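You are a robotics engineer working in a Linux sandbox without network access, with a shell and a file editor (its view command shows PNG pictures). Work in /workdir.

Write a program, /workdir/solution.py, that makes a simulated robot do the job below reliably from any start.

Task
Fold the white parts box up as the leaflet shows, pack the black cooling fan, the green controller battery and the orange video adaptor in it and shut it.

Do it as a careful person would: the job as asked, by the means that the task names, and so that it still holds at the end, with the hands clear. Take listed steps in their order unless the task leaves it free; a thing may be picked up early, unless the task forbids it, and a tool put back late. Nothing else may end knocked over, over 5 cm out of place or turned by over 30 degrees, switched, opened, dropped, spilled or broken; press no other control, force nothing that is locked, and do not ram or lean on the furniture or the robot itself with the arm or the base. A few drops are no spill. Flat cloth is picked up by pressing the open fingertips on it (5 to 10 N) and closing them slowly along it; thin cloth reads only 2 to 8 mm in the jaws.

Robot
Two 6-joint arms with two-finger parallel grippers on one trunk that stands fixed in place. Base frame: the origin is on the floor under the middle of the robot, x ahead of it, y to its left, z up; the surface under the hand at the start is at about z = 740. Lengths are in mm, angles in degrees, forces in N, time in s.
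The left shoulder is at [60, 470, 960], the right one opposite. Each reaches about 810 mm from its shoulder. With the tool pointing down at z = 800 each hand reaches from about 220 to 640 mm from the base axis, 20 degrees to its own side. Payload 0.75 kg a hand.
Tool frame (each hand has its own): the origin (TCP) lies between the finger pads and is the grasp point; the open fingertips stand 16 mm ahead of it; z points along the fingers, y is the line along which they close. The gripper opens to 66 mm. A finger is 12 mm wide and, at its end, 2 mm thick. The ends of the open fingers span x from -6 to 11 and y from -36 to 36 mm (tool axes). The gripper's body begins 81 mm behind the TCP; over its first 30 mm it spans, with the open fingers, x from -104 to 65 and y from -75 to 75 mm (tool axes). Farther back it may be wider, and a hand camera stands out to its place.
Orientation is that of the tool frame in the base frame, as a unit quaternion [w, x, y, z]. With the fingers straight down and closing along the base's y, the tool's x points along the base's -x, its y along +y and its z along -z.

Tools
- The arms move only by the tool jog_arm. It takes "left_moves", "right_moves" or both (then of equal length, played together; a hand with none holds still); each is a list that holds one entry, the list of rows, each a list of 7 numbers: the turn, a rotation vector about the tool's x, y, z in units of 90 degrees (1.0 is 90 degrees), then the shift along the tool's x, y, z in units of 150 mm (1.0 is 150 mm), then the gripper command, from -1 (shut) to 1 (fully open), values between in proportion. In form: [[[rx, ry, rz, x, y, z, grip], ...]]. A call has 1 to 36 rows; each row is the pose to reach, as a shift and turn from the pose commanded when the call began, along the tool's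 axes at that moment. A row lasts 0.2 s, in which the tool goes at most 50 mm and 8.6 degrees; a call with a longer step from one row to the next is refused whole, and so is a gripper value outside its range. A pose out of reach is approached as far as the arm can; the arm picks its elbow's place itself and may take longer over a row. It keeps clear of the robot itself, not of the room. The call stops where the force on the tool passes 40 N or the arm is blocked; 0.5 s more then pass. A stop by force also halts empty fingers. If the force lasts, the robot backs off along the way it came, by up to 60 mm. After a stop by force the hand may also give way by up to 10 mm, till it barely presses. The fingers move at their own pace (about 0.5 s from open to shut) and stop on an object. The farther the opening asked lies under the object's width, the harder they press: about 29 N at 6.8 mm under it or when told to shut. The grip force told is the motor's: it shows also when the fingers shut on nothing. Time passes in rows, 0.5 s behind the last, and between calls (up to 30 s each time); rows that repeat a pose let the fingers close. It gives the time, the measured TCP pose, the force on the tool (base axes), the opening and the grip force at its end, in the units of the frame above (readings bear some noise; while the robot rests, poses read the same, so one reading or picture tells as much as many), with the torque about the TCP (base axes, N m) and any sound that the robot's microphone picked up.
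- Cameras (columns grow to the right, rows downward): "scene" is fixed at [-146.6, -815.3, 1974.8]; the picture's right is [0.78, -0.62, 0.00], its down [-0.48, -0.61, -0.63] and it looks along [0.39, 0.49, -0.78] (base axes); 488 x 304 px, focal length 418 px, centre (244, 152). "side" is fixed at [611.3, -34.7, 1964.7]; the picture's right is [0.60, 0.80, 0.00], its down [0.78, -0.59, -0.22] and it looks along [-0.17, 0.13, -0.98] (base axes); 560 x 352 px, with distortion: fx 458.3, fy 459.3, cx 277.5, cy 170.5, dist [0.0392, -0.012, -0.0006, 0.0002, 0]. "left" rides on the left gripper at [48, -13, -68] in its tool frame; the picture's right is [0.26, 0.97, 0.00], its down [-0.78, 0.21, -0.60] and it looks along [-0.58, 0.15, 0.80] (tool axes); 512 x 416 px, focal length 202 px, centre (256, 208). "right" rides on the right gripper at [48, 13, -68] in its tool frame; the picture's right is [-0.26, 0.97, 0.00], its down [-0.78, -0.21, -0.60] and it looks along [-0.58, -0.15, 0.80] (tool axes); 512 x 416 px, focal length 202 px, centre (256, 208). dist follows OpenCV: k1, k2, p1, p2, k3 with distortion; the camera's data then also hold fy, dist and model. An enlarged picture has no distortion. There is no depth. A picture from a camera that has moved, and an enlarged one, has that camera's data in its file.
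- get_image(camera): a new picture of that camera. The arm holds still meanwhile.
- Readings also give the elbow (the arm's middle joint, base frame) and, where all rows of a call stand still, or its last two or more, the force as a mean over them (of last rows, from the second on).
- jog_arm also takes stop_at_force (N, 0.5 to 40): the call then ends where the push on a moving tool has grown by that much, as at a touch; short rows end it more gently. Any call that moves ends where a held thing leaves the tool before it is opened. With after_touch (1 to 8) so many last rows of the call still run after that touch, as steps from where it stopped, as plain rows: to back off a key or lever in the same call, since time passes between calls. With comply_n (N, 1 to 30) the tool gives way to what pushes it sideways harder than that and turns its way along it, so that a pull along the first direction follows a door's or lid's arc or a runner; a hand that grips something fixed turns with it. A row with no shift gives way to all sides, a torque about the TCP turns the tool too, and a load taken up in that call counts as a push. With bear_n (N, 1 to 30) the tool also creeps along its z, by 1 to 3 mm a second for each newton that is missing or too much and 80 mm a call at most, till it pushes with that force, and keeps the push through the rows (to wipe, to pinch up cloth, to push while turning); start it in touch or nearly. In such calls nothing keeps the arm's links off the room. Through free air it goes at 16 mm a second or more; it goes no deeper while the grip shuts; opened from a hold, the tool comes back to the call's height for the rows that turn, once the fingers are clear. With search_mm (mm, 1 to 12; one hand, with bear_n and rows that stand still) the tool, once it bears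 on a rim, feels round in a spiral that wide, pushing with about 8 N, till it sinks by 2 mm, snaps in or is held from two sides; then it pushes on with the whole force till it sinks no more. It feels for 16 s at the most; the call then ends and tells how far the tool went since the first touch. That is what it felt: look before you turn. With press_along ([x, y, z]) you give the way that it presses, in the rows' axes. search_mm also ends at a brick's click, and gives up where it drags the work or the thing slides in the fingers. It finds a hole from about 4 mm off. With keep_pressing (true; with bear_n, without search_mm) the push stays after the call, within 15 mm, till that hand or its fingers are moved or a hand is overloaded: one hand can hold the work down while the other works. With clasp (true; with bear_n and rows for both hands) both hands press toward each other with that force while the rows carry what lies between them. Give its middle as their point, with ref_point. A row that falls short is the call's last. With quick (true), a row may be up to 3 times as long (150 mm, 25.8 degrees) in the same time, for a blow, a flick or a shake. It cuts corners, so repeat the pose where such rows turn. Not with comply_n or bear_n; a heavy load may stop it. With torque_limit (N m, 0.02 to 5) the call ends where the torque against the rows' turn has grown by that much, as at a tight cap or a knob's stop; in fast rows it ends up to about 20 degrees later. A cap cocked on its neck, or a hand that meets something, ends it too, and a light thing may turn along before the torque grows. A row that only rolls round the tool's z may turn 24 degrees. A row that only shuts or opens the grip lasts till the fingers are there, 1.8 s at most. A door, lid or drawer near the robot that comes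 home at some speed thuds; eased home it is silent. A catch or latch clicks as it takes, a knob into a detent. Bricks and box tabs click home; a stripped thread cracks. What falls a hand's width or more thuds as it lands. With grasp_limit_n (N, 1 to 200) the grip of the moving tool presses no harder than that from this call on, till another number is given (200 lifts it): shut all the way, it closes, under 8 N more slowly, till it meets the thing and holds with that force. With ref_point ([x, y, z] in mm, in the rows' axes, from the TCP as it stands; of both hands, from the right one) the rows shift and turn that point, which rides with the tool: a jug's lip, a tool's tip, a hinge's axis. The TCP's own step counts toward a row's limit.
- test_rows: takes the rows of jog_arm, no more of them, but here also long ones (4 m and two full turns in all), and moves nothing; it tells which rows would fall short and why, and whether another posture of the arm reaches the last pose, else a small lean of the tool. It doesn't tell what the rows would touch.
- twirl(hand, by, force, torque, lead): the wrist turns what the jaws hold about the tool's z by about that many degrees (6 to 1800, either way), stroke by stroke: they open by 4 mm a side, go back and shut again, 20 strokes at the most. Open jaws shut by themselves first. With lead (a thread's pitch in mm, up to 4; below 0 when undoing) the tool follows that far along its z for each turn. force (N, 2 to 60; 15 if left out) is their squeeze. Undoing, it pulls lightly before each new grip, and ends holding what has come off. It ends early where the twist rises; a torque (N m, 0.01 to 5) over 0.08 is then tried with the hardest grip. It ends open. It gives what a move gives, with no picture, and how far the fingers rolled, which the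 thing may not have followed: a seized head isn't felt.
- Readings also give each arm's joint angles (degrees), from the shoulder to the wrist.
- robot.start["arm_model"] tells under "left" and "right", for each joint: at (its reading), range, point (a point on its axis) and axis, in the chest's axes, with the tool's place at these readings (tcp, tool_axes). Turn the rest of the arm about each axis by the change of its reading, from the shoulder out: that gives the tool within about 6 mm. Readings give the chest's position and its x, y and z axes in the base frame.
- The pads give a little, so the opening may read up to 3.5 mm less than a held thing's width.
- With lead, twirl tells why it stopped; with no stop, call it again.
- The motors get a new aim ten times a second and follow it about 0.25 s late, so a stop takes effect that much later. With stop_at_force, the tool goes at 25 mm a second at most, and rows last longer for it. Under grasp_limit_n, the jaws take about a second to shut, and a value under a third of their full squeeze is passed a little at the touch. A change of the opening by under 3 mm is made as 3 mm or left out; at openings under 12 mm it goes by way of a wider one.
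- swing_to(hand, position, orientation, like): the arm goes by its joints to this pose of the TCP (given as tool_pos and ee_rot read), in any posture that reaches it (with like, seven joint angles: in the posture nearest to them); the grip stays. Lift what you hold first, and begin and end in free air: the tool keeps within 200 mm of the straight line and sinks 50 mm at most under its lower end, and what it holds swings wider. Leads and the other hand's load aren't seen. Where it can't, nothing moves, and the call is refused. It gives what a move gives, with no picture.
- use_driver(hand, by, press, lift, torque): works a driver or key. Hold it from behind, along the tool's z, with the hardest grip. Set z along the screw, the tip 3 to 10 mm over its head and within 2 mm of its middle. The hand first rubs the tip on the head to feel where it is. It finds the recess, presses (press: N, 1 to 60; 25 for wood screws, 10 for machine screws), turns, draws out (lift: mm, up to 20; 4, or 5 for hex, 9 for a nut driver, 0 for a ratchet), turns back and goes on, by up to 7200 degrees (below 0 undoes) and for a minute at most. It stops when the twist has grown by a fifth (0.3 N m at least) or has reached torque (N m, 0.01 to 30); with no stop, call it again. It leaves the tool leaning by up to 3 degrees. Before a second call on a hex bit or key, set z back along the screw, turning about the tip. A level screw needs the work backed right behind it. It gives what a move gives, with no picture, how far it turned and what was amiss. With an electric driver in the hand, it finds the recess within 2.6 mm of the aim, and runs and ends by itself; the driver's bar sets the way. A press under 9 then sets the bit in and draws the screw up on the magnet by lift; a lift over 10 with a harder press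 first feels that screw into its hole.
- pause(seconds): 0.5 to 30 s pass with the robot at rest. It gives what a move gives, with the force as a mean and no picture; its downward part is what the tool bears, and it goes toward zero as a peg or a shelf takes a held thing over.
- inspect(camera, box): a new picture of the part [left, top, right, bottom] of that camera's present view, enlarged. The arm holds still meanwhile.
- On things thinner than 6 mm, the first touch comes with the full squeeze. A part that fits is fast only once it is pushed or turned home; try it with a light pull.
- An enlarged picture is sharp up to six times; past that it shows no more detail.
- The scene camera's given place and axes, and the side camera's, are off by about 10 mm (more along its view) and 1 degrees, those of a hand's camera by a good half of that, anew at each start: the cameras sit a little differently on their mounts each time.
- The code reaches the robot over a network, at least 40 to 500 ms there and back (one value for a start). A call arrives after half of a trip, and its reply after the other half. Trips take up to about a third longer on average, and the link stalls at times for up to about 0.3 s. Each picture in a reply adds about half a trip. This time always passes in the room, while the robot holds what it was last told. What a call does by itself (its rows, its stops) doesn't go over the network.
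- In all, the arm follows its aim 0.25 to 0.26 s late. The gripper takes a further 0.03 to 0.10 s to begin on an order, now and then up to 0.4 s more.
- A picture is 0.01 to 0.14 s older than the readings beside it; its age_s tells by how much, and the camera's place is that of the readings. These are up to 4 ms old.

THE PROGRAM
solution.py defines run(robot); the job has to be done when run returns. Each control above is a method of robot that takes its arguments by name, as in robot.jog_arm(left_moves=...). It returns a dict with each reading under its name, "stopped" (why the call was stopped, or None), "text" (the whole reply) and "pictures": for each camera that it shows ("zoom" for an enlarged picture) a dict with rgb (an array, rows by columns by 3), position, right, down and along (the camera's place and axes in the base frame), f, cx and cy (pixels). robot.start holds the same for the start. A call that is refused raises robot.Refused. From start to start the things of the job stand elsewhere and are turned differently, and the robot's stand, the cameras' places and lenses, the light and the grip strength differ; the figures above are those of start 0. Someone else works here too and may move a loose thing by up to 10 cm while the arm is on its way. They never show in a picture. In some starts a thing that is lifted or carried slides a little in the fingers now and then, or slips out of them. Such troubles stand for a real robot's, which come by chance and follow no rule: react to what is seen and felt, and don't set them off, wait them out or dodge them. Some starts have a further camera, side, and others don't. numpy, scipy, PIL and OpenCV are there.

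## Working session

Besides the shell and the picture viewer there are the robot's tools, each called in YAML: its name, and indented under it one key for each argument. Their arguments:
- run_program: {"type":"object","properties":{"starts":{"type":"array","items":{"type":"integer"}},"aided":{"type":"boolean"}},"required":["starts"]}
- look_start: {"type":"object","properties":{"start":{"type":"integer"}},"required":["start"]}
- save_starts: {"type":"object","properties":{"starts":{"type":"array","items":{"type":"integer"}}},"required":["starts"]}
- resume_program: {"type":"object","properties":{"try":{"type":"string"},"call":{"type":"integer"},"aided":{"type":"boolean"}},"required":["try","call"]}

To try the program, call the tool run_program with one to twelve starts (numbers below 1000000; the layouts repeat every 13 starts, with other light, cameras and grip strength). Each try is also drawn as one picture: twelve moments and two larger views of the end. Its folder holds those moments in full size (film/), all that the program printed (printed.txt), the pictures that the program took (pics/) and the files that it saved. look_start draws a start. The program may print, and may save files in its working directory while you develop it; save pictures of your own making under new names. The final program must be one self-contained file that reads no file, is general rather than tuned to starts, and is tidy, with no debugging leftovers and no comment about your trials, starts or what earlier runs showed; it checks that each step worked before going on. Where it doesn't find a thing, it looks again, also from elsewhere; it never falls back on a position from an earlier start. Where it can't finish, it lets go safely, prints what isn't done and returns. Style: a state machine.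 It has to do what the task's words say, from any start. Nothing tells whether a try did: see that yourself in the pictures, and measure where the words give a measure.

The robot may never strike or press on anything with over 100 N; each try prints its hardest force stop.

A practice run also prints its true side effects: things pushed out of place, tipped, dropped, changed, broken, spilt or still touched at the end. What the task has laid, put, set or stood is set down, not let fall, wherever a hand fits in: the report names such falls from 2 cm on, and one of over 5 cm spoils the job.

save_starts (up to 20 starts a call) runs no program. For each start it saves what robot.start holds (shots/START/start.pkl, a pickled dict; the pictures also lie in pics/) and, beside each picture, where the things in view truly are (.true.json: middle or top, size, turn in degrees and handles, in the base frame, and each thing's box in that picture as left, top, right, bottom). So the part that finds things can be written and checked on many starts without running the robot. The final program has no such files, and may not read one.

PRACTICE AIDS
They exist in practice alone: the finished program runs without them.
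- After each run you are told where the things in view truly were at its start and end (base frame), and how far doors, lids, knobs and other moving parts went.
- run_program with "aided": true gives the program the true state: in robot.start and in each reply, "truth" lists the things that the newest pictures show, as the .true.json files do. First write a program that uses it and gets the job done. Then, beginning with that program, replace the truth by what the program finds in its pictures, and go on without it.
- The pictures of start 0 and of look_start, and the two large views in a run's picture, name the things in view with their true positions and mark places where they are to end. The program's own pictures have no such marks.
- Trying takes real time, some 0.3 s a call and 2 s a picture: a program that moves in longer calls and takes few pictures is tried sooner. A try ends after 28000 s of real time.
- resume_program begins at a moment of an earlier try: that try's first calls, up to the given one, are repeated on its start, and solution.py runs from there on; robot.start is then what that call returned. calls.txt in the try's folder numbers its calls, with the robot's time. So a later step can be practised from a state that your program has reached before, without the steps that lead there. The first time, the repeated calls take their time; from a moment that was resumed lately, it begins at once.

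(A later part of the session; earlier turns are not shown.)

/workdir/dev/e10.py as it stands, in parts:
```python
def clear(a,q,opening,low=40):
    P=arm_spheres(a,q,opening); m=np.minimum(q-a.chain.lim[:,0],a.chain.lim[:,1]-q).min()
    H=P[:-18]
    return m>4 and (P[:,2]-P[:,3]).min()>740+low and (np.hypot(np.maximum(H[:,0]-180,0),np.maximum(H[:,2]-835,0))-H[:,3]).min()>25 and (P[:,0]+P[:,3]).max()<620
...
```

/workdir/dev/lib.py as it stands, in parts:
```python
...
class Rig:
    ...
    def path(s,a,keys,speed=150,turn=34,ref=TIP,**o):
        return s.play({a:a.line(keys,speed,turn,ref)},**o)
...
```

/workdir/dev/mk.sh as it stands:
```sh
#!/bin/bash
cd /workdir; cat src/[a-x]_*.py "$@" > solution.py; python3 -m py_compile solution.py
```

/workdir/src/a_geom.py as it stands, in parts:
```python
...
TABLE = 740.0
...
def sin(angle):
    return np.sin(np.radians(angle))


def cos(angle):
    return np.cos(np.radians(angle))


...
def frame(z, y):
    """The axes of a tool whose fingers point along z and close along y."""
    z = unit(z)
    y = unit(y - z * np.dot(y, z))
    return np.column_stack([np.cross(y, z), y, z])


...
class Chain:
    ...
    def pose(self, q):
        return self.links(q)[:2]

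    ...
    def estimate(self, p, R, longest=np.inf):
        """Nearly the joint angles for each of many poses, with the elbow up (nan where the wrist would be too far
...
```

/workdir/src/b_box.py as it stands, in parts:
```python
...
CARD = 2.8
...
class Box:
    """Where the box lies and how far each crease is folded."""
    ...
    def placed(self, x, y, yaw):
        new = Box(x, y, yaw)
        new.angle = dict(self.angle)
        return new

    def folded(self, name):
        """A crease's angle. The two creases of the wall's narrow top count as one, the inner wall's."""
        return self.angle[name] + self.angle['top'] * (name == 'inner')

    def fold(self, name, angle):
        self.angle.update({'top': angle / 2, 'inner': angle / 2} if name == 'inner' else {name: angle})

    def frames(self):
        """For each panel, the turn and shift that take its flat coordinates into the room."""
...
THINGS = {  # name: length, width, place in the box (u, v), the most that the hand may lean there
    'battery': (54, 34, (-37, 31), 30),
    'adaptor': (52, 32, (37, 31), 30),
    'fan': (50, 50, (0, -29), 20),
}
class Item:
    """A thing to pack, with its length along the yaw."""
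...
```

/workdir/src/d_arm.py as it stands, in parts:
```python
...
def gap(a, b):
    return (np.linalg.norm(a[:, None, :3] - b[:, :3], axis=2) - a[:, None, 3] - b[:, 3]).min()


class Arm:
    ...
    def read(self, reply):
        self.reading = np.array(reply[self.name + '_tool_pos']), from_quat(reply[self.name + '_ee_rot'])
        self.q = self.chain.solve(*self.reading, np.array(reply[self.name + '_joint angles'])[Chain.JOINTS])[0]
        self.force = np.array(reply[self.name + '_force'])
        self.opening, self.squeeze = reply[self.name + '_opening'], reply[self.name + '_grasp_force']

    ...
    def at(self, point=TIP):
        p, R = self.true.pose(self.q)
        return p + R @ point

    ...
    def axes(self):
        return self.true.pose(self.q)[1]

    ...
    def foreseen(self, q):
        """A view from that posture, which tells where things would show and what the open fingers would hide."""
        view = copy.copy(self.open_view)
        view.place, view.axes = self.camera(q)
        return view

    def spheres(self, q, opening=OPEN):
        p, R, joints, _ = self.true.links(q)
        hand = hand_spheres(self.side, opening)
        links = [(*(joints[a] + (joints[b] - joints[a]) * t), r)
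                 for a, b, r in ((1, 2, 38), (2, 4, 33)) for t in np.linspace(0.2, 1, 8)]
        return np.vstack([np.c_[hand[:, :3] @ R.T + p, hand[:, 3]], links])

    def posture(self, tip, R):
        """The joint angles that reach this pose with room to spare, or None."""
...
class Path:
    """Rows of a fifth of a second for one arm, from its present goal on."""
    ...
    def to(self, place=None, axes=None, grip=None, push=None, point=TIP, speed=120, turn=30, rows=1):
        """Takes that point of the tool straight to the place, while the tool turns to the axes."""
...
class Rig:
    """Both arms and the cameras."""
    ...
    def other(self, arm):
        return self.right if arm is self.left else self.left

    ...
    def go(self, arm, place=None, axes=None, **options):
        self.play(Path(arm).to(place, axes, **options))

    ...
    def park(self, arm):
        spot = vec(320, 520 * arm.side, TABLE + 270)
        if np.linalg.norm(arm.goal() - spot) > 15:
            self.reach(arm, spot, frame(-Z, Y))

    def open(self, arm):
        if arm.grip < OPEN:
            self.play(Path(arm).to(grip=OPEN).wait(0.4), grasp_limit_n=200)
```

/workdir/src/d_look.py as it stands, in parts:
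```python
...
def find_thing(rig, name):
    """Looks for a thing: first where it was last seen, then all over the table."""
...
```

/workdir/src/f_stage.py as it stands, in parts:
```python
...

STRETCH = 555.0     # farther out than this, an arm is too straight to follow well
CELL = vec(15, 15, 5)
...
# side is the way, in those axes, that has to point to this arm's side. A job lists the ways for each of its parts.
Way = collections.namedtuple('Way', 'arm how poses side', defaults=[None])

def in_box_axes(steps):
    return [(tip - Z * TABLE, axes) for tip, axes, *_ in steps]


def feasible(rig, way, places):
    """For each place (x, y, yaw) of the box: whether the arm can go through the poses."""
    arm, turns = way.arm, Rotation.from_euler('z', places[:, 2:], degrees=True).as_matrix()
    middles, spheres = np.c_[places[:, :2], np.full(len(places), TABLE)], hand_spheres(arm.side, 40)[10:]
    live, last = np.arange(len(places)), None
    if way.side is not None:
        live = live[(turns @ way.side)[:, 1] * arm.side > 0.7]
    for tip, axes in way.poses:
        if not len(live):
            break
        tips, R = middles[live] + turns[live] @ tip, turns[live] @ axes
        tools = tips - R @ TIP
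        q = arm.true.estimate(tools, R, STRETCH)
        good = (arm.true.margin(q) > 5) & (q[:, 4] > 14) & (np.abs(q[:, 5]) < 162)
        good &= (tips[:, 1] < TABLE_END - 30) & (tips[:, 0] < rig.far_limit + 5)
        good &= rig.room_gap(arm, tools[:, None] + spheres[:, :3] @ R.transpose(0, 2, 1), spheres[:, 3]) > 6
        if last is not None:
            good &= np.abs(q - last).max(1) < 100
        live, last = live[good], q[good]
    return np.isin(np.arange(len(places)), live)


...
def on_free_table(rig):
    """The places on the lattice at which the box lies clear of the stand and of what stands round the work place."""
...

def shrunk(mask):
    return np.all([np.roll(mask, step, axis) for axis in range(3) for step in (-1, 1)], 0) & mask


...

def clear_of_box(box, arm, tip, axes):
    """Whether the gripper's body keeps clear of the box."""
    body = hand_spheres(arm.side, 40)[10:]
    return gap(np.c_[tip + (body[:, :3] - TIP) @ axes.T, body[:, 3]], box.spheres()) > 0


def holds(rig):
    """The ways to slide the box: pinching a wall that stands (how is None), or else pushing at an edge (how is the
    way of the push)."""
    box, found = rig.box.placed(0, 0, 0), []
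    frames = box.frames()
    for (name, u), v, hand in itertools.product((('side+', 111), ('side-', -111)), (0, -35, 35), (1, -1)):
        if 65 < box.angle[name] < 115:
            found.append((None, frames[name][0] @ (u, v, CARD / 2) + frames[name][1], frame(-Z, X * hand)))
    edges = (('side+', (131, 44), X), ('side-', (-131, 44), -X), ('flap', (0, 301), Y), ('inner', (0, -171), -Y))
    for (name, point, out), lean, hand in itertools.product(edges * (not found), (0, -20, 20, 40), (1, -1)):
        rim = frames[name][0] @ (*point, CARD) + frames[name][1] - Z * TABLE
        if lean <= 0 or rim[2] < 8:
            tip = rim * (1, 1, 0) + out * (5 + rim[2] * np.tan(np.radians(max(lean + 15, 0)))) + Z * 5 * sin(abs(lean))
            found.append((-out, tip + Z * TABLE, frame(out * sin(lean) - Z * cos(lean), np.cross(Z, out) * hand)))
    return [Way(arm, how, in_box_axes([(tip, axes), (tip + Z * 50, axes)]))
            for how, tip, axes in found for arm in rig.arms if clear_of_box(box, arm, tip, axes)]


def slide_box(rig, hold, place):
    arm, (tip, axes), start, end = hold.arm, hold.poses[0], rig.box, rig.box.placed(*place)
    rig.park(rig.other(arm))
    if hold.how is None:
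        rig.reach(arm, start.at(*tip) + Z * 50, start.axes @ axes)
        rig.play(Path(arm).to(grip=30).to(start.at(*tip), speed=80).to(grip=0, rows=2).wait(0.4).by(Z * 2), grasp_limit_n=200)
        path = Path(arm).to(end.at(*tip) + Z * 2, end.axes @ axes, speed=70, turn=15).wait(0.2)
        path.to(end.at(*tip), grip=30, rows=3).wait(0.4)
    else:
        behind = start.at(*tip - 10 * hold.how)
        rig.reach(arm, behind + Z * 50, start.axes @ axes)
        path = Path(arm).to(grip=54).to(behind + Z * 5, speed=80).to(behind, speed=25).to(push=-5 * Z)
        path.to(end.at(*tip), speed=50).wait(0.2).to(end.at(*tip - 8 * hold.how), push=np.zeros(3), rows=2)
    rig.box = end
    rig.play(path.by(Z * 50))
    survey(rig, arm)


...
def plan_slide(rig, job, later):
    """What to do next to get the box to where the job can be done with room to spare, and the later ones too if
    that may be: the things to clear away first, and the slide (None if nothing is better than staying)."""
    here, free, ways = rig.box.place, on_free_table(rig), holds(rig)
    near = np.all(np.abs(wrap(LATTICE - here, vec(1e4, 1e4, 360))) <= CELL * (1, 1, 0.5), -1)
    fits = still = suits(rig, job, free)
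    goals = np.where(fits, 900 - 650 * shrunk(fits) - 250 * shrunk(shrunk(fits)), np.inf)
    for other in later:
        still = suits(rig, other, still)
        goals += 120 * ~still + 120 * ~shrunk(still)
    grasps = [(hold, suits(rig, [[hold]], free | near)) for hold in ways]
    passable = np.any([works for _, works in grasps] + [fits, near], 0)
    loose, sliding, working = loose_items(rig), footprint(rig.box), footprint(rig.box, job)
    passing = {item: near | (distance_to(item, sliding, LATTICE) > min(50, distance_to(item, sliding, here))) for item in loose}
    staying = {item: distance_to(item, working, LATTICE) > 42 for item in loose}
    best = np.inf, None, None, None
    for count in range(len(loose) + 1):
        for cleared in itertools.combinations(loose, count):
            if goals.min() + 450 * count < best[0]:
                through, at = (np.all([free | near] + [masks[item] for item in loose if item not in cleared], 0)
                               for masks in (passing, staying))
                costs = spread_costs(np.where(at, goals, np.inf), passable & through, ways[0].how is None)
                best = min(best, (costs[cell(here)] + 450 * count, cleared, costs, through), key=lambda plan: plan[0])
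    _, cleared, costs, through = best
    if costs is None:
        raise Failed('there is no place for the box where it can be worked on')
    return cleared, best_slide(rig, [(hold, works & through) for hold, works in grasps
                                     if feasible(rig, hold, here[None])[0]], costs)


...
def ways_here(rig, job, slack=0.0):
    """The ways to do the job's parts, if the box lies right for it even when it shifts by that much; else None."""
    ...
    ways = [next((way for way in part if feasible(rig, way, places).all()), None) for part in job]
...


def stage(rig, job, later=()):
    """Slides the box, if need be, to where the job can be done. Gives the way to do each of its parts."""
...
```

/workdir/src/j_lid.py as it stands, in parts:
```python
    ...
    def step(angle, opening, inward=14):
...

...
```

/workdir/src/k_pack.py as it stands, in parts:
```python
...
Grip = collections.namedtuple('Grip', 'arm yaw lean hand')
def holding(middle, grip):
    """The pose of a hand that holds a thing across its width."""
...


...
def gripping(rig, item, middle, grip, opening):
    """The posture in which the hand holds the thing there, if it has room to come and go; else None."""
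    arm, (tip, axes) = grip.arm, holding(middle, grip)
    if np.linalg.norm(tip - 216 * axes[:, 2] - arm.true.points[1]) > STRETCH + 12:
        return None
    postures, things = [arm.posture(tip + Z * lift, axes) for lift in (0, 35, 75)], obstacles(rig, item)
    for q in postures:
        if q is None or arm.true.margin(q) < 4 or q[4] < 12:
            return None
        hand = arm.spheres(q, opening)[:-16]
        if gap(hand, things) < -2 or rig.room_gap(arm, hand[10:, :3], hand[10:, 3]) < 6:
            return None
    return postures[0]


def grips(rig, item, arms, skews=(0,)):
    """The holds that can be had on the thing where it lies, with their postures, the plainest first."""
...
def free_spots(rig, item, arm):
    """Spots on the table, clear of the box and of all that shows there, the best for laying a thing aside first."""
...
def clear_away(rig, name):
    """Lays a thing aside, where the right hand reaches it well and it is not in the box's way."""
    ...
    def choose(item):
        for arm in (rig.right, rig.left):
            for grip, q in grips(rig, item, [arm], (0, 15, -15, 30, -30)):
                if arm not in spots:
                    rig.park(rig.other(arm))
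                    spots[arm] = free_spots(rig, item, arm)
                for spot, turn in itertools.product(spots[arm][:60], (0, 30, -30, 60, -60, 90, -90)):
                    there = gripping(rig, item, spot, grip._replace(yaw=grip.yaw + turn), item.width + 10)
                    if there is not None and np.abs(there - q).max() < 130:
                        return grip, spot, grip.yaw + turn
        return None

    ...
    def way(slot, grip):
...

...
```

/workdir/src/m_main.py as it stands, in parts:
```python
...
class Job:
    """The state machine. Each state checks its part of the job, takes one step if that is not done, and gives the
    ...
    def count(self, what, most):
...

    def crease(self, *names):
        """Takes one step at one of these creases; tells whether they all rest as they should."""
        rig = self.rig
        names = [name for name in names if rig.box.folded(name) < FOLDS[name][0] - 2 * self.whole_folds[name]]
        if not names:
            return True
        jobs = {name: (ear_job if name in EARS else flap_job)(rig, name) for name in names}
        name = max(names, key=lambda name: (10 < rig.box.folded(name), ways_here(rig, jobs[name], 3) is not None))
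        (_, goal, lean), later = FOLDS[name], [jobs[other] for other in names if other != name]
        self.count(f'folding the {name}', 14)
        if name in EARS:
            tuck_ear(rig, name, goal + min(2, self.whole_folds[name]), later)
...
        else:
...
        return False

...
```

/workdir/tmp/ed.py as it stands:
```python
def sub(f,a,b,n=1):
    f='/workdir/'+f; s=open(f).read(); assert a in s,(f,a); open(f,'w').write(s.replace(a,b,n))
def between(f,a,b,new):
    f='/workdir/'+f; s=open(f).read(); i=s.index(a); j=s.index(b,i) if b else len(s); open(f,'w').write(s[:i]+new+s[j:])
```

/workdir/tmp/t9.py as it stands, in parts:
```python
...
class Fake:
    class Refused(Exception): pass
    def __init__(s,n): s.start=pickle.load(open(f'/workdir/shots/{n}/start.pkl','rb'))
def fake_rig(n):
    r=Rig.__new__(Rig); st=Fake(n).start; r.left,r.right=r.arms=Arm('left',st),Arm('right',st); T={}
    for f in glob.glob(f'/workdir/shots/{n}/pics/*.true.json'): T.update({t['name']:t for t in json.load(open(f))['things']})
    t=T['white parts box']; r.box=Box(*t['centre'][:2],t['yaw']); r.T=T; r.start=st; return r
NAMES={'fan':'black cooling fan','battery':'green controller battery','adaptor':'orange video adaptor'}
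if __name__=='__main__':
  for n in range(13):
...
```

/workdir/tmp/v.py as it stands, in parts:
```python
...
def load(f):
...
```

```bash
            self.whole_folds[name] += rig.box.folded(name) > 50
        else:
            self.whole_folds[name] += fold_flap(rig, name, goal + min(2, self.whole_folds[name]), lean, later)
        return False

    def calibrate(self):
        """getting its bearings"""
        self.count('finding the flat box', 3)
        calibrate(self.rig)
        return self.find_things

    def find_things(self):
        """finding the things to pack"""
        for name in THINGS:
            if name not in self.rig.items:
                self.count(f'finding the {name}', 3)
                find_thing(self.rig, name)
        return self.fold_sides

    def fold_sides(self):
        """folding the sides up"""
        return self.tuck_ears if self.crease('side+', 'side-') else self.fold_sides

    def tuck_ears(self):
        """folding the ears in"""
        return self.fold_front if self.crease(*EARS) else self.tuck_ears

    def fold_front(self):
        """folding the front wall up"""
        return self.roll_in if self.crease('inner') and self.crease('front') else self.fold_front

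    def roll_in(self):
        """rolling the inner wall in"""
        if self.rig.box.folded('inner') > 165 and (self.rig.clicks >= 2 or self.tries['rolling the wall in'] > 2):
            return self.fold_lid_flaps
        self.count('rolling the wall in', 6)
        roll_wall(self.rig)
        return self.roll_in

    def fold_lid_flaps(self):
        """folding the lid's wings and flap in"""
        done = self.crease('back ear+', 'back ear-') and self.crease('wing+', 'wing-') and self.crease('flap')
        return self.raise_back if done else self.fold_lid_flaps

    def raise_back(self):
        """folding the back wall up"""
        if self.rig.box.angle['back'] > 28:
            return self.pack
        self.count('raising the back wall', 5)
        raise_back(self.rig, [pack_job(self.rig), shut_job(self.rig)])
        return self.raise_back

    def pack(self):
        """packing the things"""
        rig = self.rig
        waiting = [item for item in rig.items.values() if not in_its_place(item, rig.box)
                   and not (item.inside(rig.box) and self.tries[f'packing the {item.name}'] > 2)]
        if not waiting:
            return self.shut
        item = min(waiting, key=lambda item: (not item.inside(rig.box), list(THINGS).index(item.name)))
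        self.count(f'packing the {item.name}', 8)
        stage(rig, pack_job(rig), [shut_job(rig)])
        pack(rig, item.name)
        return self.pack

    def shut(self):
        """shutting the lid"""
        if lid_turn(self.rig.box) > 175:
            return None
        self.count('shutting the lid', 4)
        shut_lid(self.rig)
        return self.shut

    def settle(self):
        """Lets go, takes the hands away, and looks at what has become of the box."""
        rig = self.rig
        for arm in rig.arms:
            withdraw(rig, arm)
        if self.state not in (self.calibrate, self.find_things):
            arm = rig.left if rig.box.middle[1] > 0 else rig.right
            rig.park(rig.other(arm))
            survey(rig, arm)

    def step(self):
        try:
            if self.unsettled:
                self.settle()
                self.unsettled = False
            self.state = self.state()
        except Hopeless:
            raise
        except Failed as failure:
            self.rig.note('MISHAP', failure)
            self.unsettled, self.mishaps = True, self.mishaps + 1
            if self.mishaps > MOST_MISHAPS:
                raise Hopeless(failure)


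def withdraw(rig, arm):
    """Stops pressing, opens the fingers a little and lifts the hand, if it is down at its work."""
    if arm.at()[2] < TABLE + 75 or np.any(arm.push):
        rig.restate(arm)
        arm.stay()
        rig.play(Path(arm).to(grip=arm.opening + 14).wait(0.6), grasp_limit_n=200)
        rig.play(Path(arm).by(Z * 25 - arm.axes[:, 2] * 15, speed=50).by(Z * 50, speed=80))


def run(robot):
    job = Job(robot)
    try:
        while job.state:
            job.step()
    except Hopeless as reason:
        print(f'Not done: stopped while {job.state.__doc__}: {reason}')
    for arm in job.rig.arms:
        with contextlib.suppress(Failed):
            withdraw(job.rig, arm)
            job.rig.park(arm)
E
python3 - <<'E'
exec(open('/workdir/tmp/ed.py').read())
sub('src/a_geom.py','''class Chain:''','''class Hopeless(Failed):
    """A step has failed too often."""


class Chain:''')
sub('src/e_calib.py',"    rig.note('misfit'","    rig.far_limit = max(rig.far_limit, rig.box.spheres()[:, 0].max() + 12)\n    rig.note('misfit'")
sub('src/d_arm.py',"self.box, self.doubts, self.items, self.clicks = None, {}, {}, 0","self.box, self.doubts, self.items, self.clicks = None, {}, {}, 0")
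E
cat > src/x_dev.py <<'E'

import pickle, time, os, sys, traceback, io
np.set_printoptions(precision=1, suppress=True, linewidth=250)
TRUE={'side+':'right side','side-':'left side','front ear+':'right front ear','front ear-':'left front ear','back ear+':'right back ear','back ear-':'left back ear','front':'front wall','top':'wall top','inner':'inner wall','back':'back wall','lid':'lid','wing+':'right lid wing','wing-':'left lid wing','flap':'lid flap'}
NAMES={'fan':'black cooling fan','battery':'green controller battery','adaptor':'orange video adaptor'}
HELP=True
_call=Rig.call
def _dev_call(rig, tool, **k):
    r=_call(rig, tool, **k)
    if not hasattr(rig,'truth'): rig.truth={}; rig.fresh=set(); rig.calls=0
    rig.calls+=1; rig.t=r.get('time_s',getattr(rig,'t',0)); rig.fresh=set()
    for t in r.get('truth',[]):
        n=t['name'].replace('white parts box ',''); rig.truth[n]=t; rig.fresh.add(n)
    for l in r['text'].split('\n'):
        if 'sound' in l or 'heard' in l or 'click' in l or 'thud' in l or 'short' in l or 'stopped in' in l: _write(f'   !! #{rig.calls} '+l[:120]+f" F{rig.left.force} {rig.right.force}")
    return r
Rig.call=_dev_call
def _write(m): open('log.txt','a').write(m+'\n')
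def _note(rig,*a): _write(f"{getattr(rig,'t',0):.0f}s "+' '.join(f'{x:.1f}' if isinstance(x,float) else str(x) for x in a))
Rig.note=_note
def _log(rig,tag,arm=None):
    b=rig.truth.get('white parts box',{'centre':[*rig.box.middle],'yaw':rig.box.yaw}); ang={k:round(rig.truth[v]['now']) for k,v in TRUE.items() if v in rig.fresh and abs(rig.truth[v]['now'])>1.5}
    last=getattr(rig,'shown',{}); ch={k:v for k,v in ang.items() if abs(last.get(k,0)-v)>1}; rig.shown={**last,**ch}
    m=f"#{rig.calls} {tag}: {[int(v) for v in b['centre']]} {b['yaw']:.0f}"+(f" t{b['tilt']}" if b.get('tilt') else '')+' '+' '.join(f'{k}={v}' for k,v in ch.items())
    if arm: m+=f" | {arm.name[0]} e{arm.at()-arm.goal()} F{np.round(arm.force).astype(int)} w{arm.opening} g{arm.squeeze}"
    if arm and np.any(rig.other(arm).push): o=rig.other(arm); m+=f" || e{o.at()-o.goal()} F{np.round(o.force).astype(int)}"
    rig.note(m)
Rig.log=_log
def aided(rig): return 'white parts box' in rig.truth
def true_box(rig):
    t=rig.truth['white parts box']; v=vec(*t['centre'][:2],t['yaw'])
    if not hasattr(rig,'shift'): rig.shift=rig.box.place-v; rig.shift[2]=wrap(rig.shift[2])
    b=rig.box.placed(*(v+rig.shift))
    for k,n in TRUE.items():
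        if n in rig.truth: b.angle[k]=rig.truth[n]['now']
    return b
def _slip(rig,arm,c):
    if aided(rig): n=Crease(true_box(rig),c.name,c.hand); a=arm.at(c.finger(INNER,arm.opening)); rig.note('      A inside',-(a-n.origin)@n.out,'z',a[2]-TABLE,'tilt',np.degrees(np.arcsin(arm.axes[:,2]@n.out)))
Rig.slip=_slip
_view=Rig.view
def _dev_view(rig,arm):
    v=_view(rig,arm); v.call=rig.calls; RIG[:]=[rig]; return v
Rig.view=_dev_view; RIG=[]
def keep(rig,v,**k):
    b=true_box(rig) if aided(rig) else rig.box
    pickle.dump(dict(rgb=v.rgb,f=v.focal,cx=v.centre[0]+.5,cy=v.centre[1]+.5,position=v.place,right=v.axes[:,0],down=v.axes[:,1],along=v.axes[:,2],box=tuple(b.place),angle=b.angle,**k),open(f'v{v.call:04d}.pkl','wb'))
_fit_box=fit_box
def fit_box(view,box,doubts,shift,turn):
    rig=RIG[0]; b,count,share=_fit_box(view,box,doubts,shift,turn); m=f"  see #{view.call} s{shift} n{count} {share:.2f} "
    if shift<50: keep(rig,view,guess=(tuple(box.place),dict(box.angle)),doubts=dict(doubts),search=(shift,turn))
    if not aided(rig): rig.note(m,b.place,*[f'{n}={b.folded(n):.0f}' for n in doubts]); return b,count,share
    t=true_box(rig); d=t.local(b.middle)[:2]; dy=wrap(b.yaw-t.yaw); da={n:b.folded(n)-t.folded(n) for n in CREASES if n!='top'}
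    off=np.linalg.norm(d)>5 or abs(dy)>2.5 or (shift and max(map(abs,da.values()))>9); ok=count>=(70 if shift else 51) and share>=(0.55 if shift else 0.5)
    rig.note(m+f'd{d} {dy:.1f}',*[f'{n}={t.folded(n):.0f}{v:+.0f}' for n,v in da.items() if n in doubts or (shift and abs(v)>4)],'WRONG' if off and ok else '' if ok else 'REJECTED')
    return (t if off and ok and HELP else b),count,share
_note_items=note_items
def note_items(rig,view):
    names=_note_items(rig,view); s=''
    for n in names:
        it=rig.items[n]
        if NAMES[n] in rig.truth and hasattr(rig,'shift'):
            t=rig.truth[NAMES[n]]; e=np.linalg.norm(it.middle[:2]-t['centre'][:2]-rig.shift[:2]); s+=f" {n} {e:.0f}/{wrap(it.yaw-t['yaw'],it.symmetry):.0f}"+(' BADITEM' if e>12 else '')
        else: s+=f' {n} {it.middle[:2]} {it.yaw:.0f}'
    if sys._getframe(1).f_code.co_name!='survey' or 'BAD' in s: rig.note(f'  items #{view.call}'+s); keep(rig,view,items={n:rig.truth.get(v) for n,v in NAMES.items()},shift=getattr(rig,'shift',None))
    return names
_slide=slide_box
def slide_box(rig,hold,place): rig.log(f"--- slide {hold.arm.name} {'pinch' if hold.how is None else 'push'} {hold.poses[0][0]} to {place}"); _slide(rig,hold,place)
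_calibrate=calibrate
def calibrate(rig):
    st=rig.robot.start; f='/workdir/cal/'+'_'.join(f'{v:.0f}' for v in st['left_tool_pos']+st['right_tool_pos'])+f"_{int(st['pictures']['scene']['rgb'].mean())}.pkl"
    if CACHE and os.path.exists(f):
        d=pickle.load(open(f,'rb')); rig.box=Box(*d['box']); rig.far_limit=d['far']
        for arm in rig.arms: arm.error,arm.mount=d[arm.name]; arm.true=arm.chain.corrected(arm.error)
        for arm in reversed(rig.arms): rig.park(arm)
    else:
        _calibrate(rig); pickle.dump(dict(box=tuple(rig.box.place),far=rig.far_limit,**{a.name:(a.error,a.mount) for a in rig.arms}),open(f,'wb'))
    rig.picture('scene')
    if aided(rig): true_box(rig); rig.note('shift',rig.shift)
CACHE=True
class _P(pickle.Pickler):
    def persistent_id(s,o):
        if o is s.robot: return 'robot'
        if isinstance(o,type) and globals().get(o.__name__) is o and o.__name__ in('Rig','Arm','Chain','Box','Item','View','Job'): return o.__name__
class _U(pickle.Unpickler):
    def persistent_load(s,n): return s.robot if n=='robot' else globals()[n]
def save_job(job):
    f=open(f'job{job.rig.calls:04d}.pkl','wb'); p=_P(f); p.robot=job.rig.robot; views=[a.open_view for a in job.rig.arms]
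    for a in job.rig.arms: a.open_view=None
    p.dump({**job.__dict__,'state':job.state.__name__}); f.close()
    for a,v in zip(job.rig.arms,views): a.open_view=v
    if not os.path.exists('open.pkl'): f=open('open.pkl','wb'); p=_P(f); p.robot=job.rig.robot; p.dump(views); f.close()
def load_job(robot,path):
    u=_U(open(path,'rb')); u.robot=robot; job=Job.__new__(Job); job.__dict__.update(u.load()); job.state=getattr(job,job.state)
    u=_U(open(os.path.dirname(path)+'/open.pkl','rb')); u.robot=robot
    for a,v in zip(job.rig.arms,u.load()): a.open_view=v; a.read(robot.start)
    return job
_step=Job.step; _init=Job.__init__; RESUME={}; UNTIL=None; LIMIT=3600; MISHAPS=6
def _dev_step(job):
    if job.state.__name__==UNTIL or job.rig.t>LIMIT or job.mishaps>MISHAPS: raise Hopeless('dev stop')
    save_job(job); job.rig.note(f'STATE {job.state.__name__} #{job.rig.calls} cpu {time.process_time():.0f}')
    try: _step(job)
    except Failed: raise
    except Exception: _write('CRASH '+traceback.format_exc()); raise Hopeless('crash')
def _dev_init(job,robot):
    for path in RESUME:
        old=load_job(robot,f'/workdir/runs/{path}.pkl')
        if len(RESUME)==1 or abs(old.rig.t-robot.start['time_s'])<60:
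            job.__dict__.update(old.__dict__); job.state=getattr(job,old.state.__name__); job.unsettled=True; job.mishaps=0
            for a in job.rig.arms: a.stay(); job.rig.restate(a)
            return
    _init(job,robot)
Job.step=_dev_step; Job.__init__=_dev_init
E
rm cal/*; echo > dev/none.py; dev/mk.sh dev/none.py; sed -i 's/\[a-x\]_/[a-x]_/' tmp/off.py; OMP_NUM_THREADS=1 python3 tmp/t10.py
```

```text
0 blank [24. -7.  0.] 2.8s | l fan - | l bat - | l ada - | r fan - | r bat - | r ada -
1 blank [-13.   -6.   -0.7] 2.1s | l fan - | l bat - | l ada - | r fan 27 1 | r bat 31 -0 | r ada -
2 blank [-2.  30.  -0.7] 2.3s | l fan 15 -1 | l bat - | l ada - | r fan 18 0 | r bat 11 1 | r ada 11 1
3 blank [ 8.  -9.   0.3] 2.5s | l fan - | l bat - | l ada 36 -3 | r fan 13 -4 | r bat - | r ada -
4 blank [ 1.  18.  -0.7] 2.1s | l fan - | l bat - | l ada - | r fan 25 1 | r bat - | r ada 30 2
5 blank [ 11. -11.   0.] 2.1s | l fan - | l bat - | l ada - | r fan 11 -2 | r bat 10 -2 | r ada -
6 blank [  6. -11.  -1.] 2.1s | l fan - | l bat - | l ada - | r fan - | r bat 17 0 | r ada 29 -1
7 blank [ 5. 27.  0.] 2.2s | l fan - | l bat - | l ada - | r fan 1 1 | r bat 1 1 | r ada -
8 blank [-20.   35.    0.7] 2.3s | l fan - | l bat - | l ada - | r fan 4 3 | r bat - | r ada -
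9 blank [11.  11.   2.7] 2.1s | l fan - | l bat 35 -0 | l ada - | r fan 28 2 | r bat - | r ada -
10 blank [ 6. -3.  0.] 2.2s | l fan - | l bat - | l ada - | r fan 15 2 | r bat 14 1 | r ada 20 5
11 blank [-14.  22.   0.] 2.1s | l fan - | l bat - | l ada - | r fan 6 -5 | r bat 18 -3 | r ada 16 -3
12 blank [-20.   52.    0.7] 2.0s | l fan 28 0 | l bat 27 1 | l ada - | r fan 31 -0 | r bat - | r ada -
```

```bash
cd /workdir; cat > tmp/dry.py <<'E'
import glob,os,sys,json,pickle,time,traceback
os.chdir('/workdir/tmp')
exec(''.join(open(f).read() for f in sorted(glob.glob('/workdir/src/[a-w]_*.py'))))
np.set_printoptions(precision=0,suppress=True,linewidth=200)
NAMES={'fan':'black cooling fan','battery':'green controller battery','adaptor':'orange video adaptor'}
LAY={0:((400,-43,25),(548,32,-80),(495,-71,175))}
OUT=[]
class Fake:
    class Refused(Exception): pass
    def __init__(s,n): s.start=pickle.load(open(f'/workdir/shots/{n}/start.pkl','rb'))
def play(rig,path,**k):
    a=path.arm; o=rig.other(a)
    for q,g,p in path.rows[::2]:
        d=gap(a.spheres(q,g),o.spheres(o.goal_q,o.grip))
        if d<0: OUT.append(f'ARMGAP{d:.0f}'); break
    if path.rows: a.q,a.grip,a.push=path.rows[-1]; a.goal_q=a.q; a.opening=a.grip if a.grip>0 else getattr(rig,'width',2); rig.rows+=len(path.rows); a.force=-a.push; a.command=a.true.pose(a.q)
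Rig.play=play; Rig.call=lambda *a,**k:None; Rig.restate=lambda *a:None; Rig.rows=0
Rig.view=lambda rig,arm:arm.foreseen(arm.q)
Rig.note=lambda rig,*a:OUT.append(' '.join(map(str,a))) if a[0]=='MISHAP' else None
def log(rig,tag,arm=None):
    if tag.startswith('---'): OUT.append(tag[4:].replace('left','L').replace('right','R'))
Rig.log=log; Rig.slip=lambda *a:None
def scoop(rig,arm,c,*a): rig.result=(c.name,54 if c.name!='flap' else 36); rig.go(arm,c.at(10,75),c.axes(15))
def fold_over(rig,arm,c,goal,*a): rig.result=(c.name,0.66*(goal-14)); rig.go(arm,c.at(10,75),c.axes(15))
def fit_box(view,box,doubts,shift,turn):
    b=box.placed(*box.place); r=RIG.__dict__.pop('result',None)
    if r: b.fold(*r)
    return b,200,0.9
def vagueness(view,box,doubts): return 0
def note_items(rig,view): return list(THINGS)
def press(rig,*a): rig.clicks=2
_carry=carry
def carry(rig,name,*a): rig.width=THINGS[name][1]; _carry(rig,name,*a); rig.width=2
_slide=slide_box
def slide_box(rig,hold,place): OUT.append(f"[{hold.arm.name[0].upper()}{'pinch' if hold.how is None else 'push'} {place}]"); _slide(rig,hold,place)
def one(n):
    global RIG
    OUT.clear(); job=Job(Fake(n)); RIG=rig=job.rig; T={}; t0=time.time()
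    for f in glob.glob(f'/workdir/shots/{n}/pics/*.true.json'): T.update({t['name']:t for t in json.load(open(f))['things']})
    t=T['white parts box']; rig.box=Box(*t['centre'][:2],t['yaw']); rig.items={k:Item(k,*T[v]['centre'][:2],T[v]['yaw']) for k,v in NAMES.items()}
    for a in rig.arms: a.open_view.usable[:]=1; a.open_view.slope[:]=0
    rig.far_limit=max(620,rig.box.spheres()[:,0].max()+12,*[i.middle[0]+30 for i in rig.items.values()])
    for a in reversed(rig.arms): rig.park(a)
    job.state=job.fold_sides
    try:
        while job.state and job.mishaps<3: job.step()
        OUT.append('DONE' if not job.state else 'STUCK '+job.state.__name__)
    except Hopeless as e: OUT.append(f'HOPELESS {e}')
    except Exception: OUT.append(traceback.format_exc()[-700:])
    o=[x for i,x in enumerate(OUT) if VERB or not re.match(r'(side|front|back|inner|wing|flap)',x)]
    return f'{n}: {time.time()-t0:.0f}s '+'; '.join(o)
VERB=os.environ.get('V')
if __name__=='__main__':
    from multiprocessing import Pool
    with Pool(2) as p:
        for r in p.imap(one,[int(a) for a in sys.argv[1:]] or range(13)): print(r,flush=True)
E
OMP_NUM_THREADS=1 V=1 timeout 550 python3 tmp/dry.py 1 2
```

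```text
1: 10s [Rpush [438. 135.   8.]]; [Lpush [427. 211.   8.]]; side+ L 1 at 0; side+ L 1 at 54; side- L 1 at 0; side- L 1 at 54; back ear+ L 1 at 0; back ear- L -1 at 0; [Lpinch [390. 225. -20.]]; front ear+ L 1 at 0; front ear- L 1 at 0; inner L -1 at 0; inner L -1 at 54; front L -1 at 0; [Lpinch [390.  75.   5.]]; roll R (-1, -30); wing+ L 1 at 0; wing+ L 1 at 54; wing- L 1 at 0; wing- L 1 at 54; flap L 1 at 0; flap L 1 at 36; [Lpinch [390.   0.   0.]]; raise (-1, 1) -1; carry battery R lean 20 skew 0 lift 58 to [353.  31.]; carry adaptor R lean 40 skew 0 lift 26 to [ 330. -280.]; carry adaptor R lean 20 skew 0 lift 58 to [427.  31.]; carry fan R lean 0 skew 0 lift 58 to [390. -29.]; shut; DONE
2: 5s MISHAP the box cannot be brought to where it can be worked on; MISHAP the box cannot be brought to where it can be worked on; MISHAP the box cannot be brought to where it can be worked on; STUCK fold_sides
```

```bash
cd /workdir; OMP_NUM_THREADS=1 timeout 550 python3 tmp/dry.py 0 3 4 5 6 7 8 9 10 11 12 | sed -e 's/\. */ /g; s/ lift [0-9]*//g; s/ skew 0//g; s/carry //g' | cut -c1-600
```

```text
0: 10s [Lpinch [390 225 -20 ]]; fan R lean 0 to [ 330 -250 ]; [Lpinch [390 75 5 ]]; roll R (-1, -30); [Lpinch [345 45 0 ]]; raise (-1, 1) -1; battery L lean 40 to [ 345 -125 ]; battery R lean 20 to [308 76 ]; adaptor R lean 30 to [382 76 ]; fan R lean 0 to [345 16 ]; shut; DONE
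3: 12s [Lpinch [405 180 -15 ]]; [Lpinch [390 225 -20 ]]; [Lpinch [390 75 10 ]]; roll R (-1, -30); [Lpinch [390 75 -5 ]]; raise (-1, 1) -1; [Lpinch [375 30 -20 ]]; battery R lean 20 to [351 72 ]; adaptor L lean 40 skew 15 to [ 345 -140 ]; adaptor R lean 20 to [420 46 ]; fan R lean 0 to [365 3 ]; [Lpinch [375 30 0 ]]; shut; DONE
4: 9s [Lpinch [375 240 180 ]]; roll L (1, 0); [Lpinch [360 360 195 ]]; [Lpinch [315 30 285 ]]; [Lpinch [345 30 360 ]]; raise (-1, 1) -1; MISHAP no hand can lay the battery aside; MISHAP no hand can lay the battery aside; MISHAP no hand can lay the battery aside; STUCK pack
5: 9s [Lpinch [405 165 -5 ]]; [Lpinch [390 225 -20 ]]; [Lpinch [390 75 5 ]]; roll R (-1, -30); [Lpinch [360 30 0 ]]; raise (-1, 1) -1; battery R lean 20 to [323 61 ]; adaptor R lean 30 to [397 61 ]; fan R lean 0 to [360 1 ]; shut; DONE
6: 10s [Lpinch [330 60 -10 ]]; roll R (-1, 0); [Lpinch [360 150 10 ]]; [Lpinch [360 150 -15 ]]; [Lpinch [360 30 0 ]]; raise (-1, 1) -1; MISHAP no hand can lay the battery aside; MISHAP no hand can lay the battery aside; MISHAP no hand can lay the battery aside; STUCK pack
7: 13s [Lpush [407 185 -20 ]]; MISHAP the box cannot be brought to where it can be worked on; [Lpinch [375 180 -5 ]]; [Lpinch [375 240 -10 ]]; [Lpinch [375 75 5 ]]; roll R (-1, -15); [Lpinch [375 75 -10 ]]; raise (-1, 1) -1; [Lpinch [330 30 0 ]]; battery R lean 20 to [293 61 ]; adaptor R lean 20 to [367 61 ]; fan R lean 0 to [330 1 ]; shut; DONE
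8: 8s [Lpinch [405 180 -10 ]]; [Lpinch [390 225 -20 ]]; [Lpinch [375 30 -15 ]]; roll R (-1, 0); [Lpinch [360 30 0 ]]; raise (-1, 1) -1; battery R lean 20 to [323 61 ]; adaptor R lean 30 to [397 61 ]; fan R lean 0 to [360 1 ]; shut; DONE
9: 7s MISHAP the box cannot be brought to where it can be worked on; MISHAP the box cannot be brought to where it can be worked on; MISHAP the box cannot be brought to where it can be worked on; STUCK fold_sides
10: 14s [Lpush [421 190 15 ]]; [Lpinch [405 195 -35 ]]; [Lpinch [405 75 10 ]]; roll R (-1, -30); [Lpinch [345 30 0 ]]; raise (-1, 1) -1; battery R lean 20 to [308 61 ]; MISHAP no hand can lay the adaptor aside; MISHAP no hand can lay the adaptor aside; MISHAP no hand can lay the adaptor aside; STUCK pack
11: 10s [Lpinch [405 285 190 ]]; [Lpinch [405 255 170 ]]; roll L (1, 0); [Lpinch [360 360 195 ]]; [Lpinch [300 60 280 ]]; [Lpinch [345 30 360 ]]; raise (-1, 1) -1; battery R lean 20 to [308 61 ]; adaptor R lean 20 to [382 61 ]; fan R lean 0 to [345 1 ]; shut; DONE
12: 13s [Lpinch [435 330 195 ]]; [Lpinch [435 315 170 ]]; [Lpinch [435 300 195 ]]; [Lpinch [435 270 195 ]]; battery R lean 0 to [ 330 -250 ]; [Lpinch [435 255 160 ]]; roll L (1, 0); [Lpinch [360 360 195 ]]; [Lpinch [330 30 360 ]]; raise (-1, 1) -1; battery R lean 20 to [293 61 ]; adaptor R lean 30 to [367 61 ]; fan R lean 0 to [330 1 ]; shut; DONE
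```

```bash
cd /workdir; python3 - <<'E'
exec(open('/workdir/tmp/ed.py').read())
f='src/f_stage.py'
sub(f,"Way = collections.namedtuple('Way', 'arm how poses side', defaults=[None])","Way = collections.namedtuple('Way', 'arm how poses side stretch', defaults=[None, STRETCH])")
sub(f,"STRETCH = 555.0     # farther out than this, an arm is too straight to follow well","STRETCH = 555.0     # with its wrist farther out than this, an arm is too straight to work well\nFULL_STRETCH = 572.0\n".rstrip())
sub(f,"estimate(tools, R, STRETCH)","estimate(tools, R, way.stretch)")
between(f,'def shrunk','def clear_of_box','''def shrunk(mask, axes=(0, 1, 2)):
    return np.all([np.roll(mask, step, axis) for axis in axes for step in (-1, 1)], 0) & mask


def spread_costs(costs, moves):
    """For each place on the lattice: the least sum of the way to another place and the cost there.
    moves: for each step (axis, sign) on the lattice, the places from which it can be taken."""
    before = None
    while not np.array_equal(costs, before):
        before = costs
        for (axis, sign), able in moves.items():
            costs = np.where(able, np.minimum(costs, np.roll(costs, -sign, axis) + (15, 15, 10)[axis]), costs)
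    return costs


''')
sub(f,"if 65 < box.angle[name] < 115:","if 45 < box.angle[name] < 115:")
between(f,"    for (name, point, out), lean, hand","def slide_box",'''    for (name, point, out), lean, hand in itertools.product(edges * (not found), (0, -20, 20, -40, 40), (1, -1)):
        rim = frames[name][0] @ (*point, CARD) + frames[name][1] - Z * TABLE
        tip = rim * (1, 1, 0) + out * (5 + rim[2] * np.tan(np.radians(max(lean + 15, 0)))) + Z * 5 * sin(abs(lean))
        found.append((-out, tip + Z * TABLE, frame(out * sin(lean) - Z * cos(lean), np.cross(Z, out) * hand)))
    return [Way(arm, how, in_box_axes([(tip, axes), (tip + Z * 50, axes)]), None, STRETCH if how is None else FULL_STRETCH - 6)
            for how, tip, axes in found for arm in rig.arms if clear_of_box(box, arm, tip, axes)]


''')
sub(f,"Path(arm).to(grip=30).to(start.at(*tip), speed=80)","Path(arm).to(grip=38).to(start.at(*tip), speed=80)")
sub(f,"    goals = np.where(fits, 900 - 650 * shrunk(fits) - 250 * shrunk(shrunk(fits)), np.inf)\n",
"""    roomy = shrunk(fits, (0, 1))
    goals = np.where(fits, 1000 - 450 * roomy - 200 * shrunk(roomy, (0, 1)) - 250 * shrunk(fits) - 100 * shrunk(shrunk(fits)), np.inf)
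""")
sub(f,"    passable = np.any([works for _, works in grasps] + [fits, near], 0)\n","""    moves = {(axis, sign): np.any([works for hold, works in grasps if hold.how is None or sign * (rig.box.axes @ hold.how)[axis] > 0.7]
                                  + [np.zeros_like(free)], 0) for axis in range(3) for sign in (-1, 1)}
""")
sub(f,"spread_costs(np.where(at, goals, np.inf), passable & through, ways[0].how is None)","spread_costs(np.where(at, goals, np.inf), {step: able & through for step, able in moves.items()})")
sub(f,"    here, free, ways = rig.box.place, on_free_table(rig), holds(rig)","    here, free = rig.box.place, on_free_table(rig)")
sub(f,"for hold in ways]","for hold in holds(rig)]")
f='src/k_pack.py'
sub(f,"> STRETCH + 12:","> FULL_STRETCH:")
E
cat > tmp/t11.py <<'E'
exec(open('/workdir/tmp/dry.py').read().split("if __name__")[0])
for n,name in((4,'battery'),(6,'battery'),(10,'adaptor'),(9,'fan')):
    job=Job(Fake(n)); rig=job.rig; T={}
    for f in glob.glob(f'/workdir/shots/{n}/pics/*.true.json'): T.update({t['name']:t for t in json.load(open(f))['things']})
    rig.box=Box(345,330,0); rig.items={k:Item(k,*T[v]['centre'][:2],T[v]['yaw']) for k,v in NAMES.items()}; rig.far_limit=max(620,*[i.middle[0]+30 for i in rig.items.values()]); it=rig.items[name]
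    print(n,[(g.arm.name[0],round(g.yaw-it.yaw),g.lean,g.hand) for g,q in grips(rig,it,rig.arms,(0,15,-15,30,-30,40,-40))][:8])
    for sk in(-30,30):
      for t in (0,180):
        g=Grip(rig.right,it.yaw+t+sk,40,1); tip,ax=holding(it.middle,g); d=np.linalg.norm(tip-216*ax[:,2]-rig.right.true.points[1])
        if d<600: print('   ',sk,t,round(d),[rig.right.posture(tip+Z*l,ax) for l in(0,75)])
print(rig.right.true.range.T)
E
python3 tmp/t11.py
```

```text
4 [('r', 140, 30, 1), ('r', 140, 30, -1), ('r', 140, 40, 1), ('r', 140, 40, -1)]
    -30 180 562 [array([ 24.,  62.,  55.,  46.,  48., -83.]), array([ 24.,  54.,  55.,  41.,  53., -76.])]
6 [('l', 0, 20, 1), ('l', 0, 20, -1), ('l', 0, 30, 1), ('l', 0, 30, -1), ('l', 0, 40, 1), ('l', 0, 40, -1), ('l', 15, 20, 1), ('l', 15, 20, -1)]
    -30 180 538 [array([ 42.,  57.,  65.,  42.,  28., -61.]), array([ 42.,  49.,  66.,  34.,  34., -52.])]
10 [('r', -30, 40, 1), ('r', -30, 40, -1), ('r', -40, 40, 1), ('r', -40, 40, -1)]
    -30 0 567 [array([ 15.,  63.,  52.,  45.,  50., -82.]), array([ 15.,  56.,  53.,  41.,  55., -76.])]
9 [('r', 105, 40, 1), ('r', 105, 40, -1), ('r', 120, 40, 1), ('r', 130, 40, 1), ('r', 130, 40, -1), ('r', 140, 40, 1), ('r', 140, 40, -1)]
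    -30 180 573 [array([ 18.,  65.,  48.,  37.,  39., -60.]), array([ 18.,  57.,  49.,  33.,  45., -54.])]
[[-175. -104.    2. -175. -105. -175.]
 [ 175.   70.  178.  175.  126.  175.]]
```

```bash
cd /workdir; python3 - <<'E'
exec(open('/workdir/tmp/ed.py').read())
f='src/k_pack.py'
sub(f,"(0, 15, -15, 30, -30)","(0, 15, -15, 28, -28, 40, -40)")
sub(f,'''        for arm in (rig.right, rig.left):
            for grip, q in grips(rig, item, [arm], (0, 15, -15, 28, -28, 40, -40)):
                if arm not in spots:
                    rig.park(rig.other(arm))
                    spots[arm] = free_spots(rig, item, arm)
                for spot, turn in itertools.product(spots[arm][:60], (0, 30, -30, 60, -60, 90, -90)):
                    there = gripping(rig, item, spot, grip._replace(yaw=grip.yaw + turn), item.width + 10)
                    if there is not None and np.abs(there - q).max() < 130:
                        return grip, spot, grip.yaw + turn
''','''        for skews, arm in itertools.product(((0, 15, -15), (28, -28, 40, -40)), (rig.right, rig.left)):
            for grip, q in itertools.islice(grips(rig, item, [arm], skews), 4):
                if arm not in spots:
                    rig.park(rig.other(arm))
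                    spots[arm] = free_spots(rig, item, arm)
                for spot, turn in itertools.product(spots[arm][:120], (0, 30, -30, 60, -60, 90, -90)):
                    there = gripping(rig, item, spot, grip._replace(yaw=grip.yaw + turn), item.width + 10)
                    if there is not None and np.abs(there - q).max() < 130:
                        return grip, spot, grip.yaw + turn
''')
f='src/m_main.py'
sub(f,'''                find_thing(self.rig, name)
        return self.fold_sides
''','''                find_thing(self.rig, name)
        return self.gather

    def gather(self):
        """bringing the things within reach"""
        for item in sorted(self.rig.items.values(), key=lambda item: item.middle[1]):
            if not any(grip.lean <= 20 for grip, _ in grips(self.rig, item, [self.rig.right])):
                self.count(f'moving the {item.name}', 5)
                clear_away(self.rig, item.name)
                return self.gather
        return self.fold_sides
''')
E
sed -i 's/job.state=job.fold_sides/job.state=job.gather/' tmp/dry.py
OMP_NUM_THREADS=1 timeout 550 python3 tmp/dry.py | sed -e 's/\. */ /g; s/ lift [0-9]*//g; s/ skew 0//g; s/carry //g; s/ lean / l/g; s/pinch//g; s/raise.*; shut/../; s/  */ /g' | cut -c1-420
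```

```text
0: 14s battery L l40 to [ 330 -110 ]; [L [390 225 -20 ]]; fan R l0 to [ 330 -250 ]; [L [390 75 5 ]]; roll R (-1, -30); [L [345 45 0 ]]; ..; DONE
1: 13s adaptor R l30 to [ 330 -280 ]; [Rpush [432 180 8 ]]; [Lpush [391 174 8 ]]; [L [390 225 -20 ]]; [L [390 75 5 ]]; roll R (-1, -30); [L [390 0 0 ]]; ..; DONE
2: 23s [Rpush [544 300 177 ]]; [Lpush [495 302 177 ]]; [L [450 300 195 ]]; [L [405 330 195 ]]; [L [405 285 205 ]]; fan R l0 to [ 330 -250 ]; [L [405 255 170 ]]; roll L (1, 0); [L [360 360 195 ]]; [L [360 30 360 ]]; ..; DONE
3: 11s adaptor L l30 to [ 345 -140 ]; [L [405 180 -15 ]]; [L [390 225 -20 ]]; [L [390 75 10 ]]; roll R (-1, -30); [L [390 75 -5 ]]; ..; DONE
4: 12s battery R l30 skew 40 to [ 315 -295 ]; [L [375 240 180 ]]; roll L (1, 0); [L [360 360 195 ]]; [L [315 30 285 ]]; [L [345 30 360 ]]; ..; DONE
5: 10s [L [405 165 -5 ]]; [L [390 225 -20 ]]; [L [390 75 5 ]]; roll R (-1, -30); [L [360 30 0 ]]; ..; DONE
6: 10s battery R l40 skew 15 to [ 330 -250 ]; fan L l30 to [ 330 -110 ]; [L [435 60 10 ]]; roll R (-1, -30); [L [360 30 0 ]]; ..; DONE
7: 17s [Lpush [407 185 -20 ]]; MISHAP the box cannot be brought to where it can be worked on; [L [375 180 -5 ]]; [L [375 210 -25 ]]; [L [375 75 5 ]]; roll R (-1, -15); [L [375 75 -10 ]]; ..; DONE
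8: 9s [L [405 180 -10 ]]; [L [390 225 -20 ]]; [L [375 30 -15 ]]; roll R (-1, 0); [L [360 30 0 ]]; ..; DONE
9: 17s fan R l40 skew 15 to [ 330 -250 ]; [Lpush [407 204 166 ]]; [L [405 255 165 ]]; roll L (1, 0); [L [360 360 195 ]]; [L [360 15 360 ]]; ..; DONE
10: 19s adaptor R l40 skew 28 to [ 330 -250 ]; [Lpush [421 190 15 ]]; [L [405 195 -35 ]]; [L [405 75 10 ]]; roll R (-1, -30); [L [345 30 0 ]]; ..; DONE
11: 13s [L [405 285 190 ]]; [L [405 255 170 ]]; roll L (1, 0); [L [360 360 195 ]]; [L [300 60 280 ]]; [L [345 30 360 ]]; ..; DONE
12: 16s [L [435 330 195 ]]; [L [435 315 170 ]]; [L [450 300 185 ]]; [L [450 270 190 ]]; battery R l0 to [ 330 -250 ]; [L [450 240 165 ]]; roll L (1, 0); [L [360 360 195 ]]; [L [330 30 360 ]]; ..; DONE
```

```bash
cd /workdir; python3 - <<'E'
exec(open('/workdir/tmp/ed.py').read())
f='src/m_main.py'
sub(f,'''        name = max(names, key=lambda name: (10 < rig.box.folded(name), ways_here(rig, jobs[name], 3) is not None))
''','''        if not any(ways_here(rig, job, 3) for job in jobs.values()):
            stage(rig, [[way for part, in jobs.values() for way in part]], jobs.values())
        name = max(names, key=lambda name: (bool(ways_here(rig, jobs[name], 3)), bool(ways_here(rig, jobs[name])),
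                                            rig.box.folded(name)))
''')
E
OMP_NUM_THREADS=1 timeout 550 python3 tmp/dry.py 7 2 | sed -e 's/\. */ /g; s/ lift [0-9]*//g; s/ skew 0//g; s/carry //g; s/ lean / l/g; s/pinch//g; s/raise.*; shut/../; s/  */ /g' | cut -c1-420; dev/mk.sh dev/none.py
```

```text
7: 15s [Lpush [407 185 -20 ]]; [L [375 180 -5 ]]; [L [375 210 -25 ]]; [L [375 75 5 ]]; roll R (-1, -15); [L [375 75 -10 ]]; ..; DONE
2: 24s [Rpush [544 300 177 ]]; [Lpush [495 302 177 ]]; [L [450 300 195 ]]; [L [405 330 195 ]]; [L [405 285 205 ]]; fan R l0 to [ 330 -250 ]; [L [405 255 170 ]]; roll L (1, 0); [L [375 360 185 ]]; [L [375 15 355 ]]; ..; DONE
```

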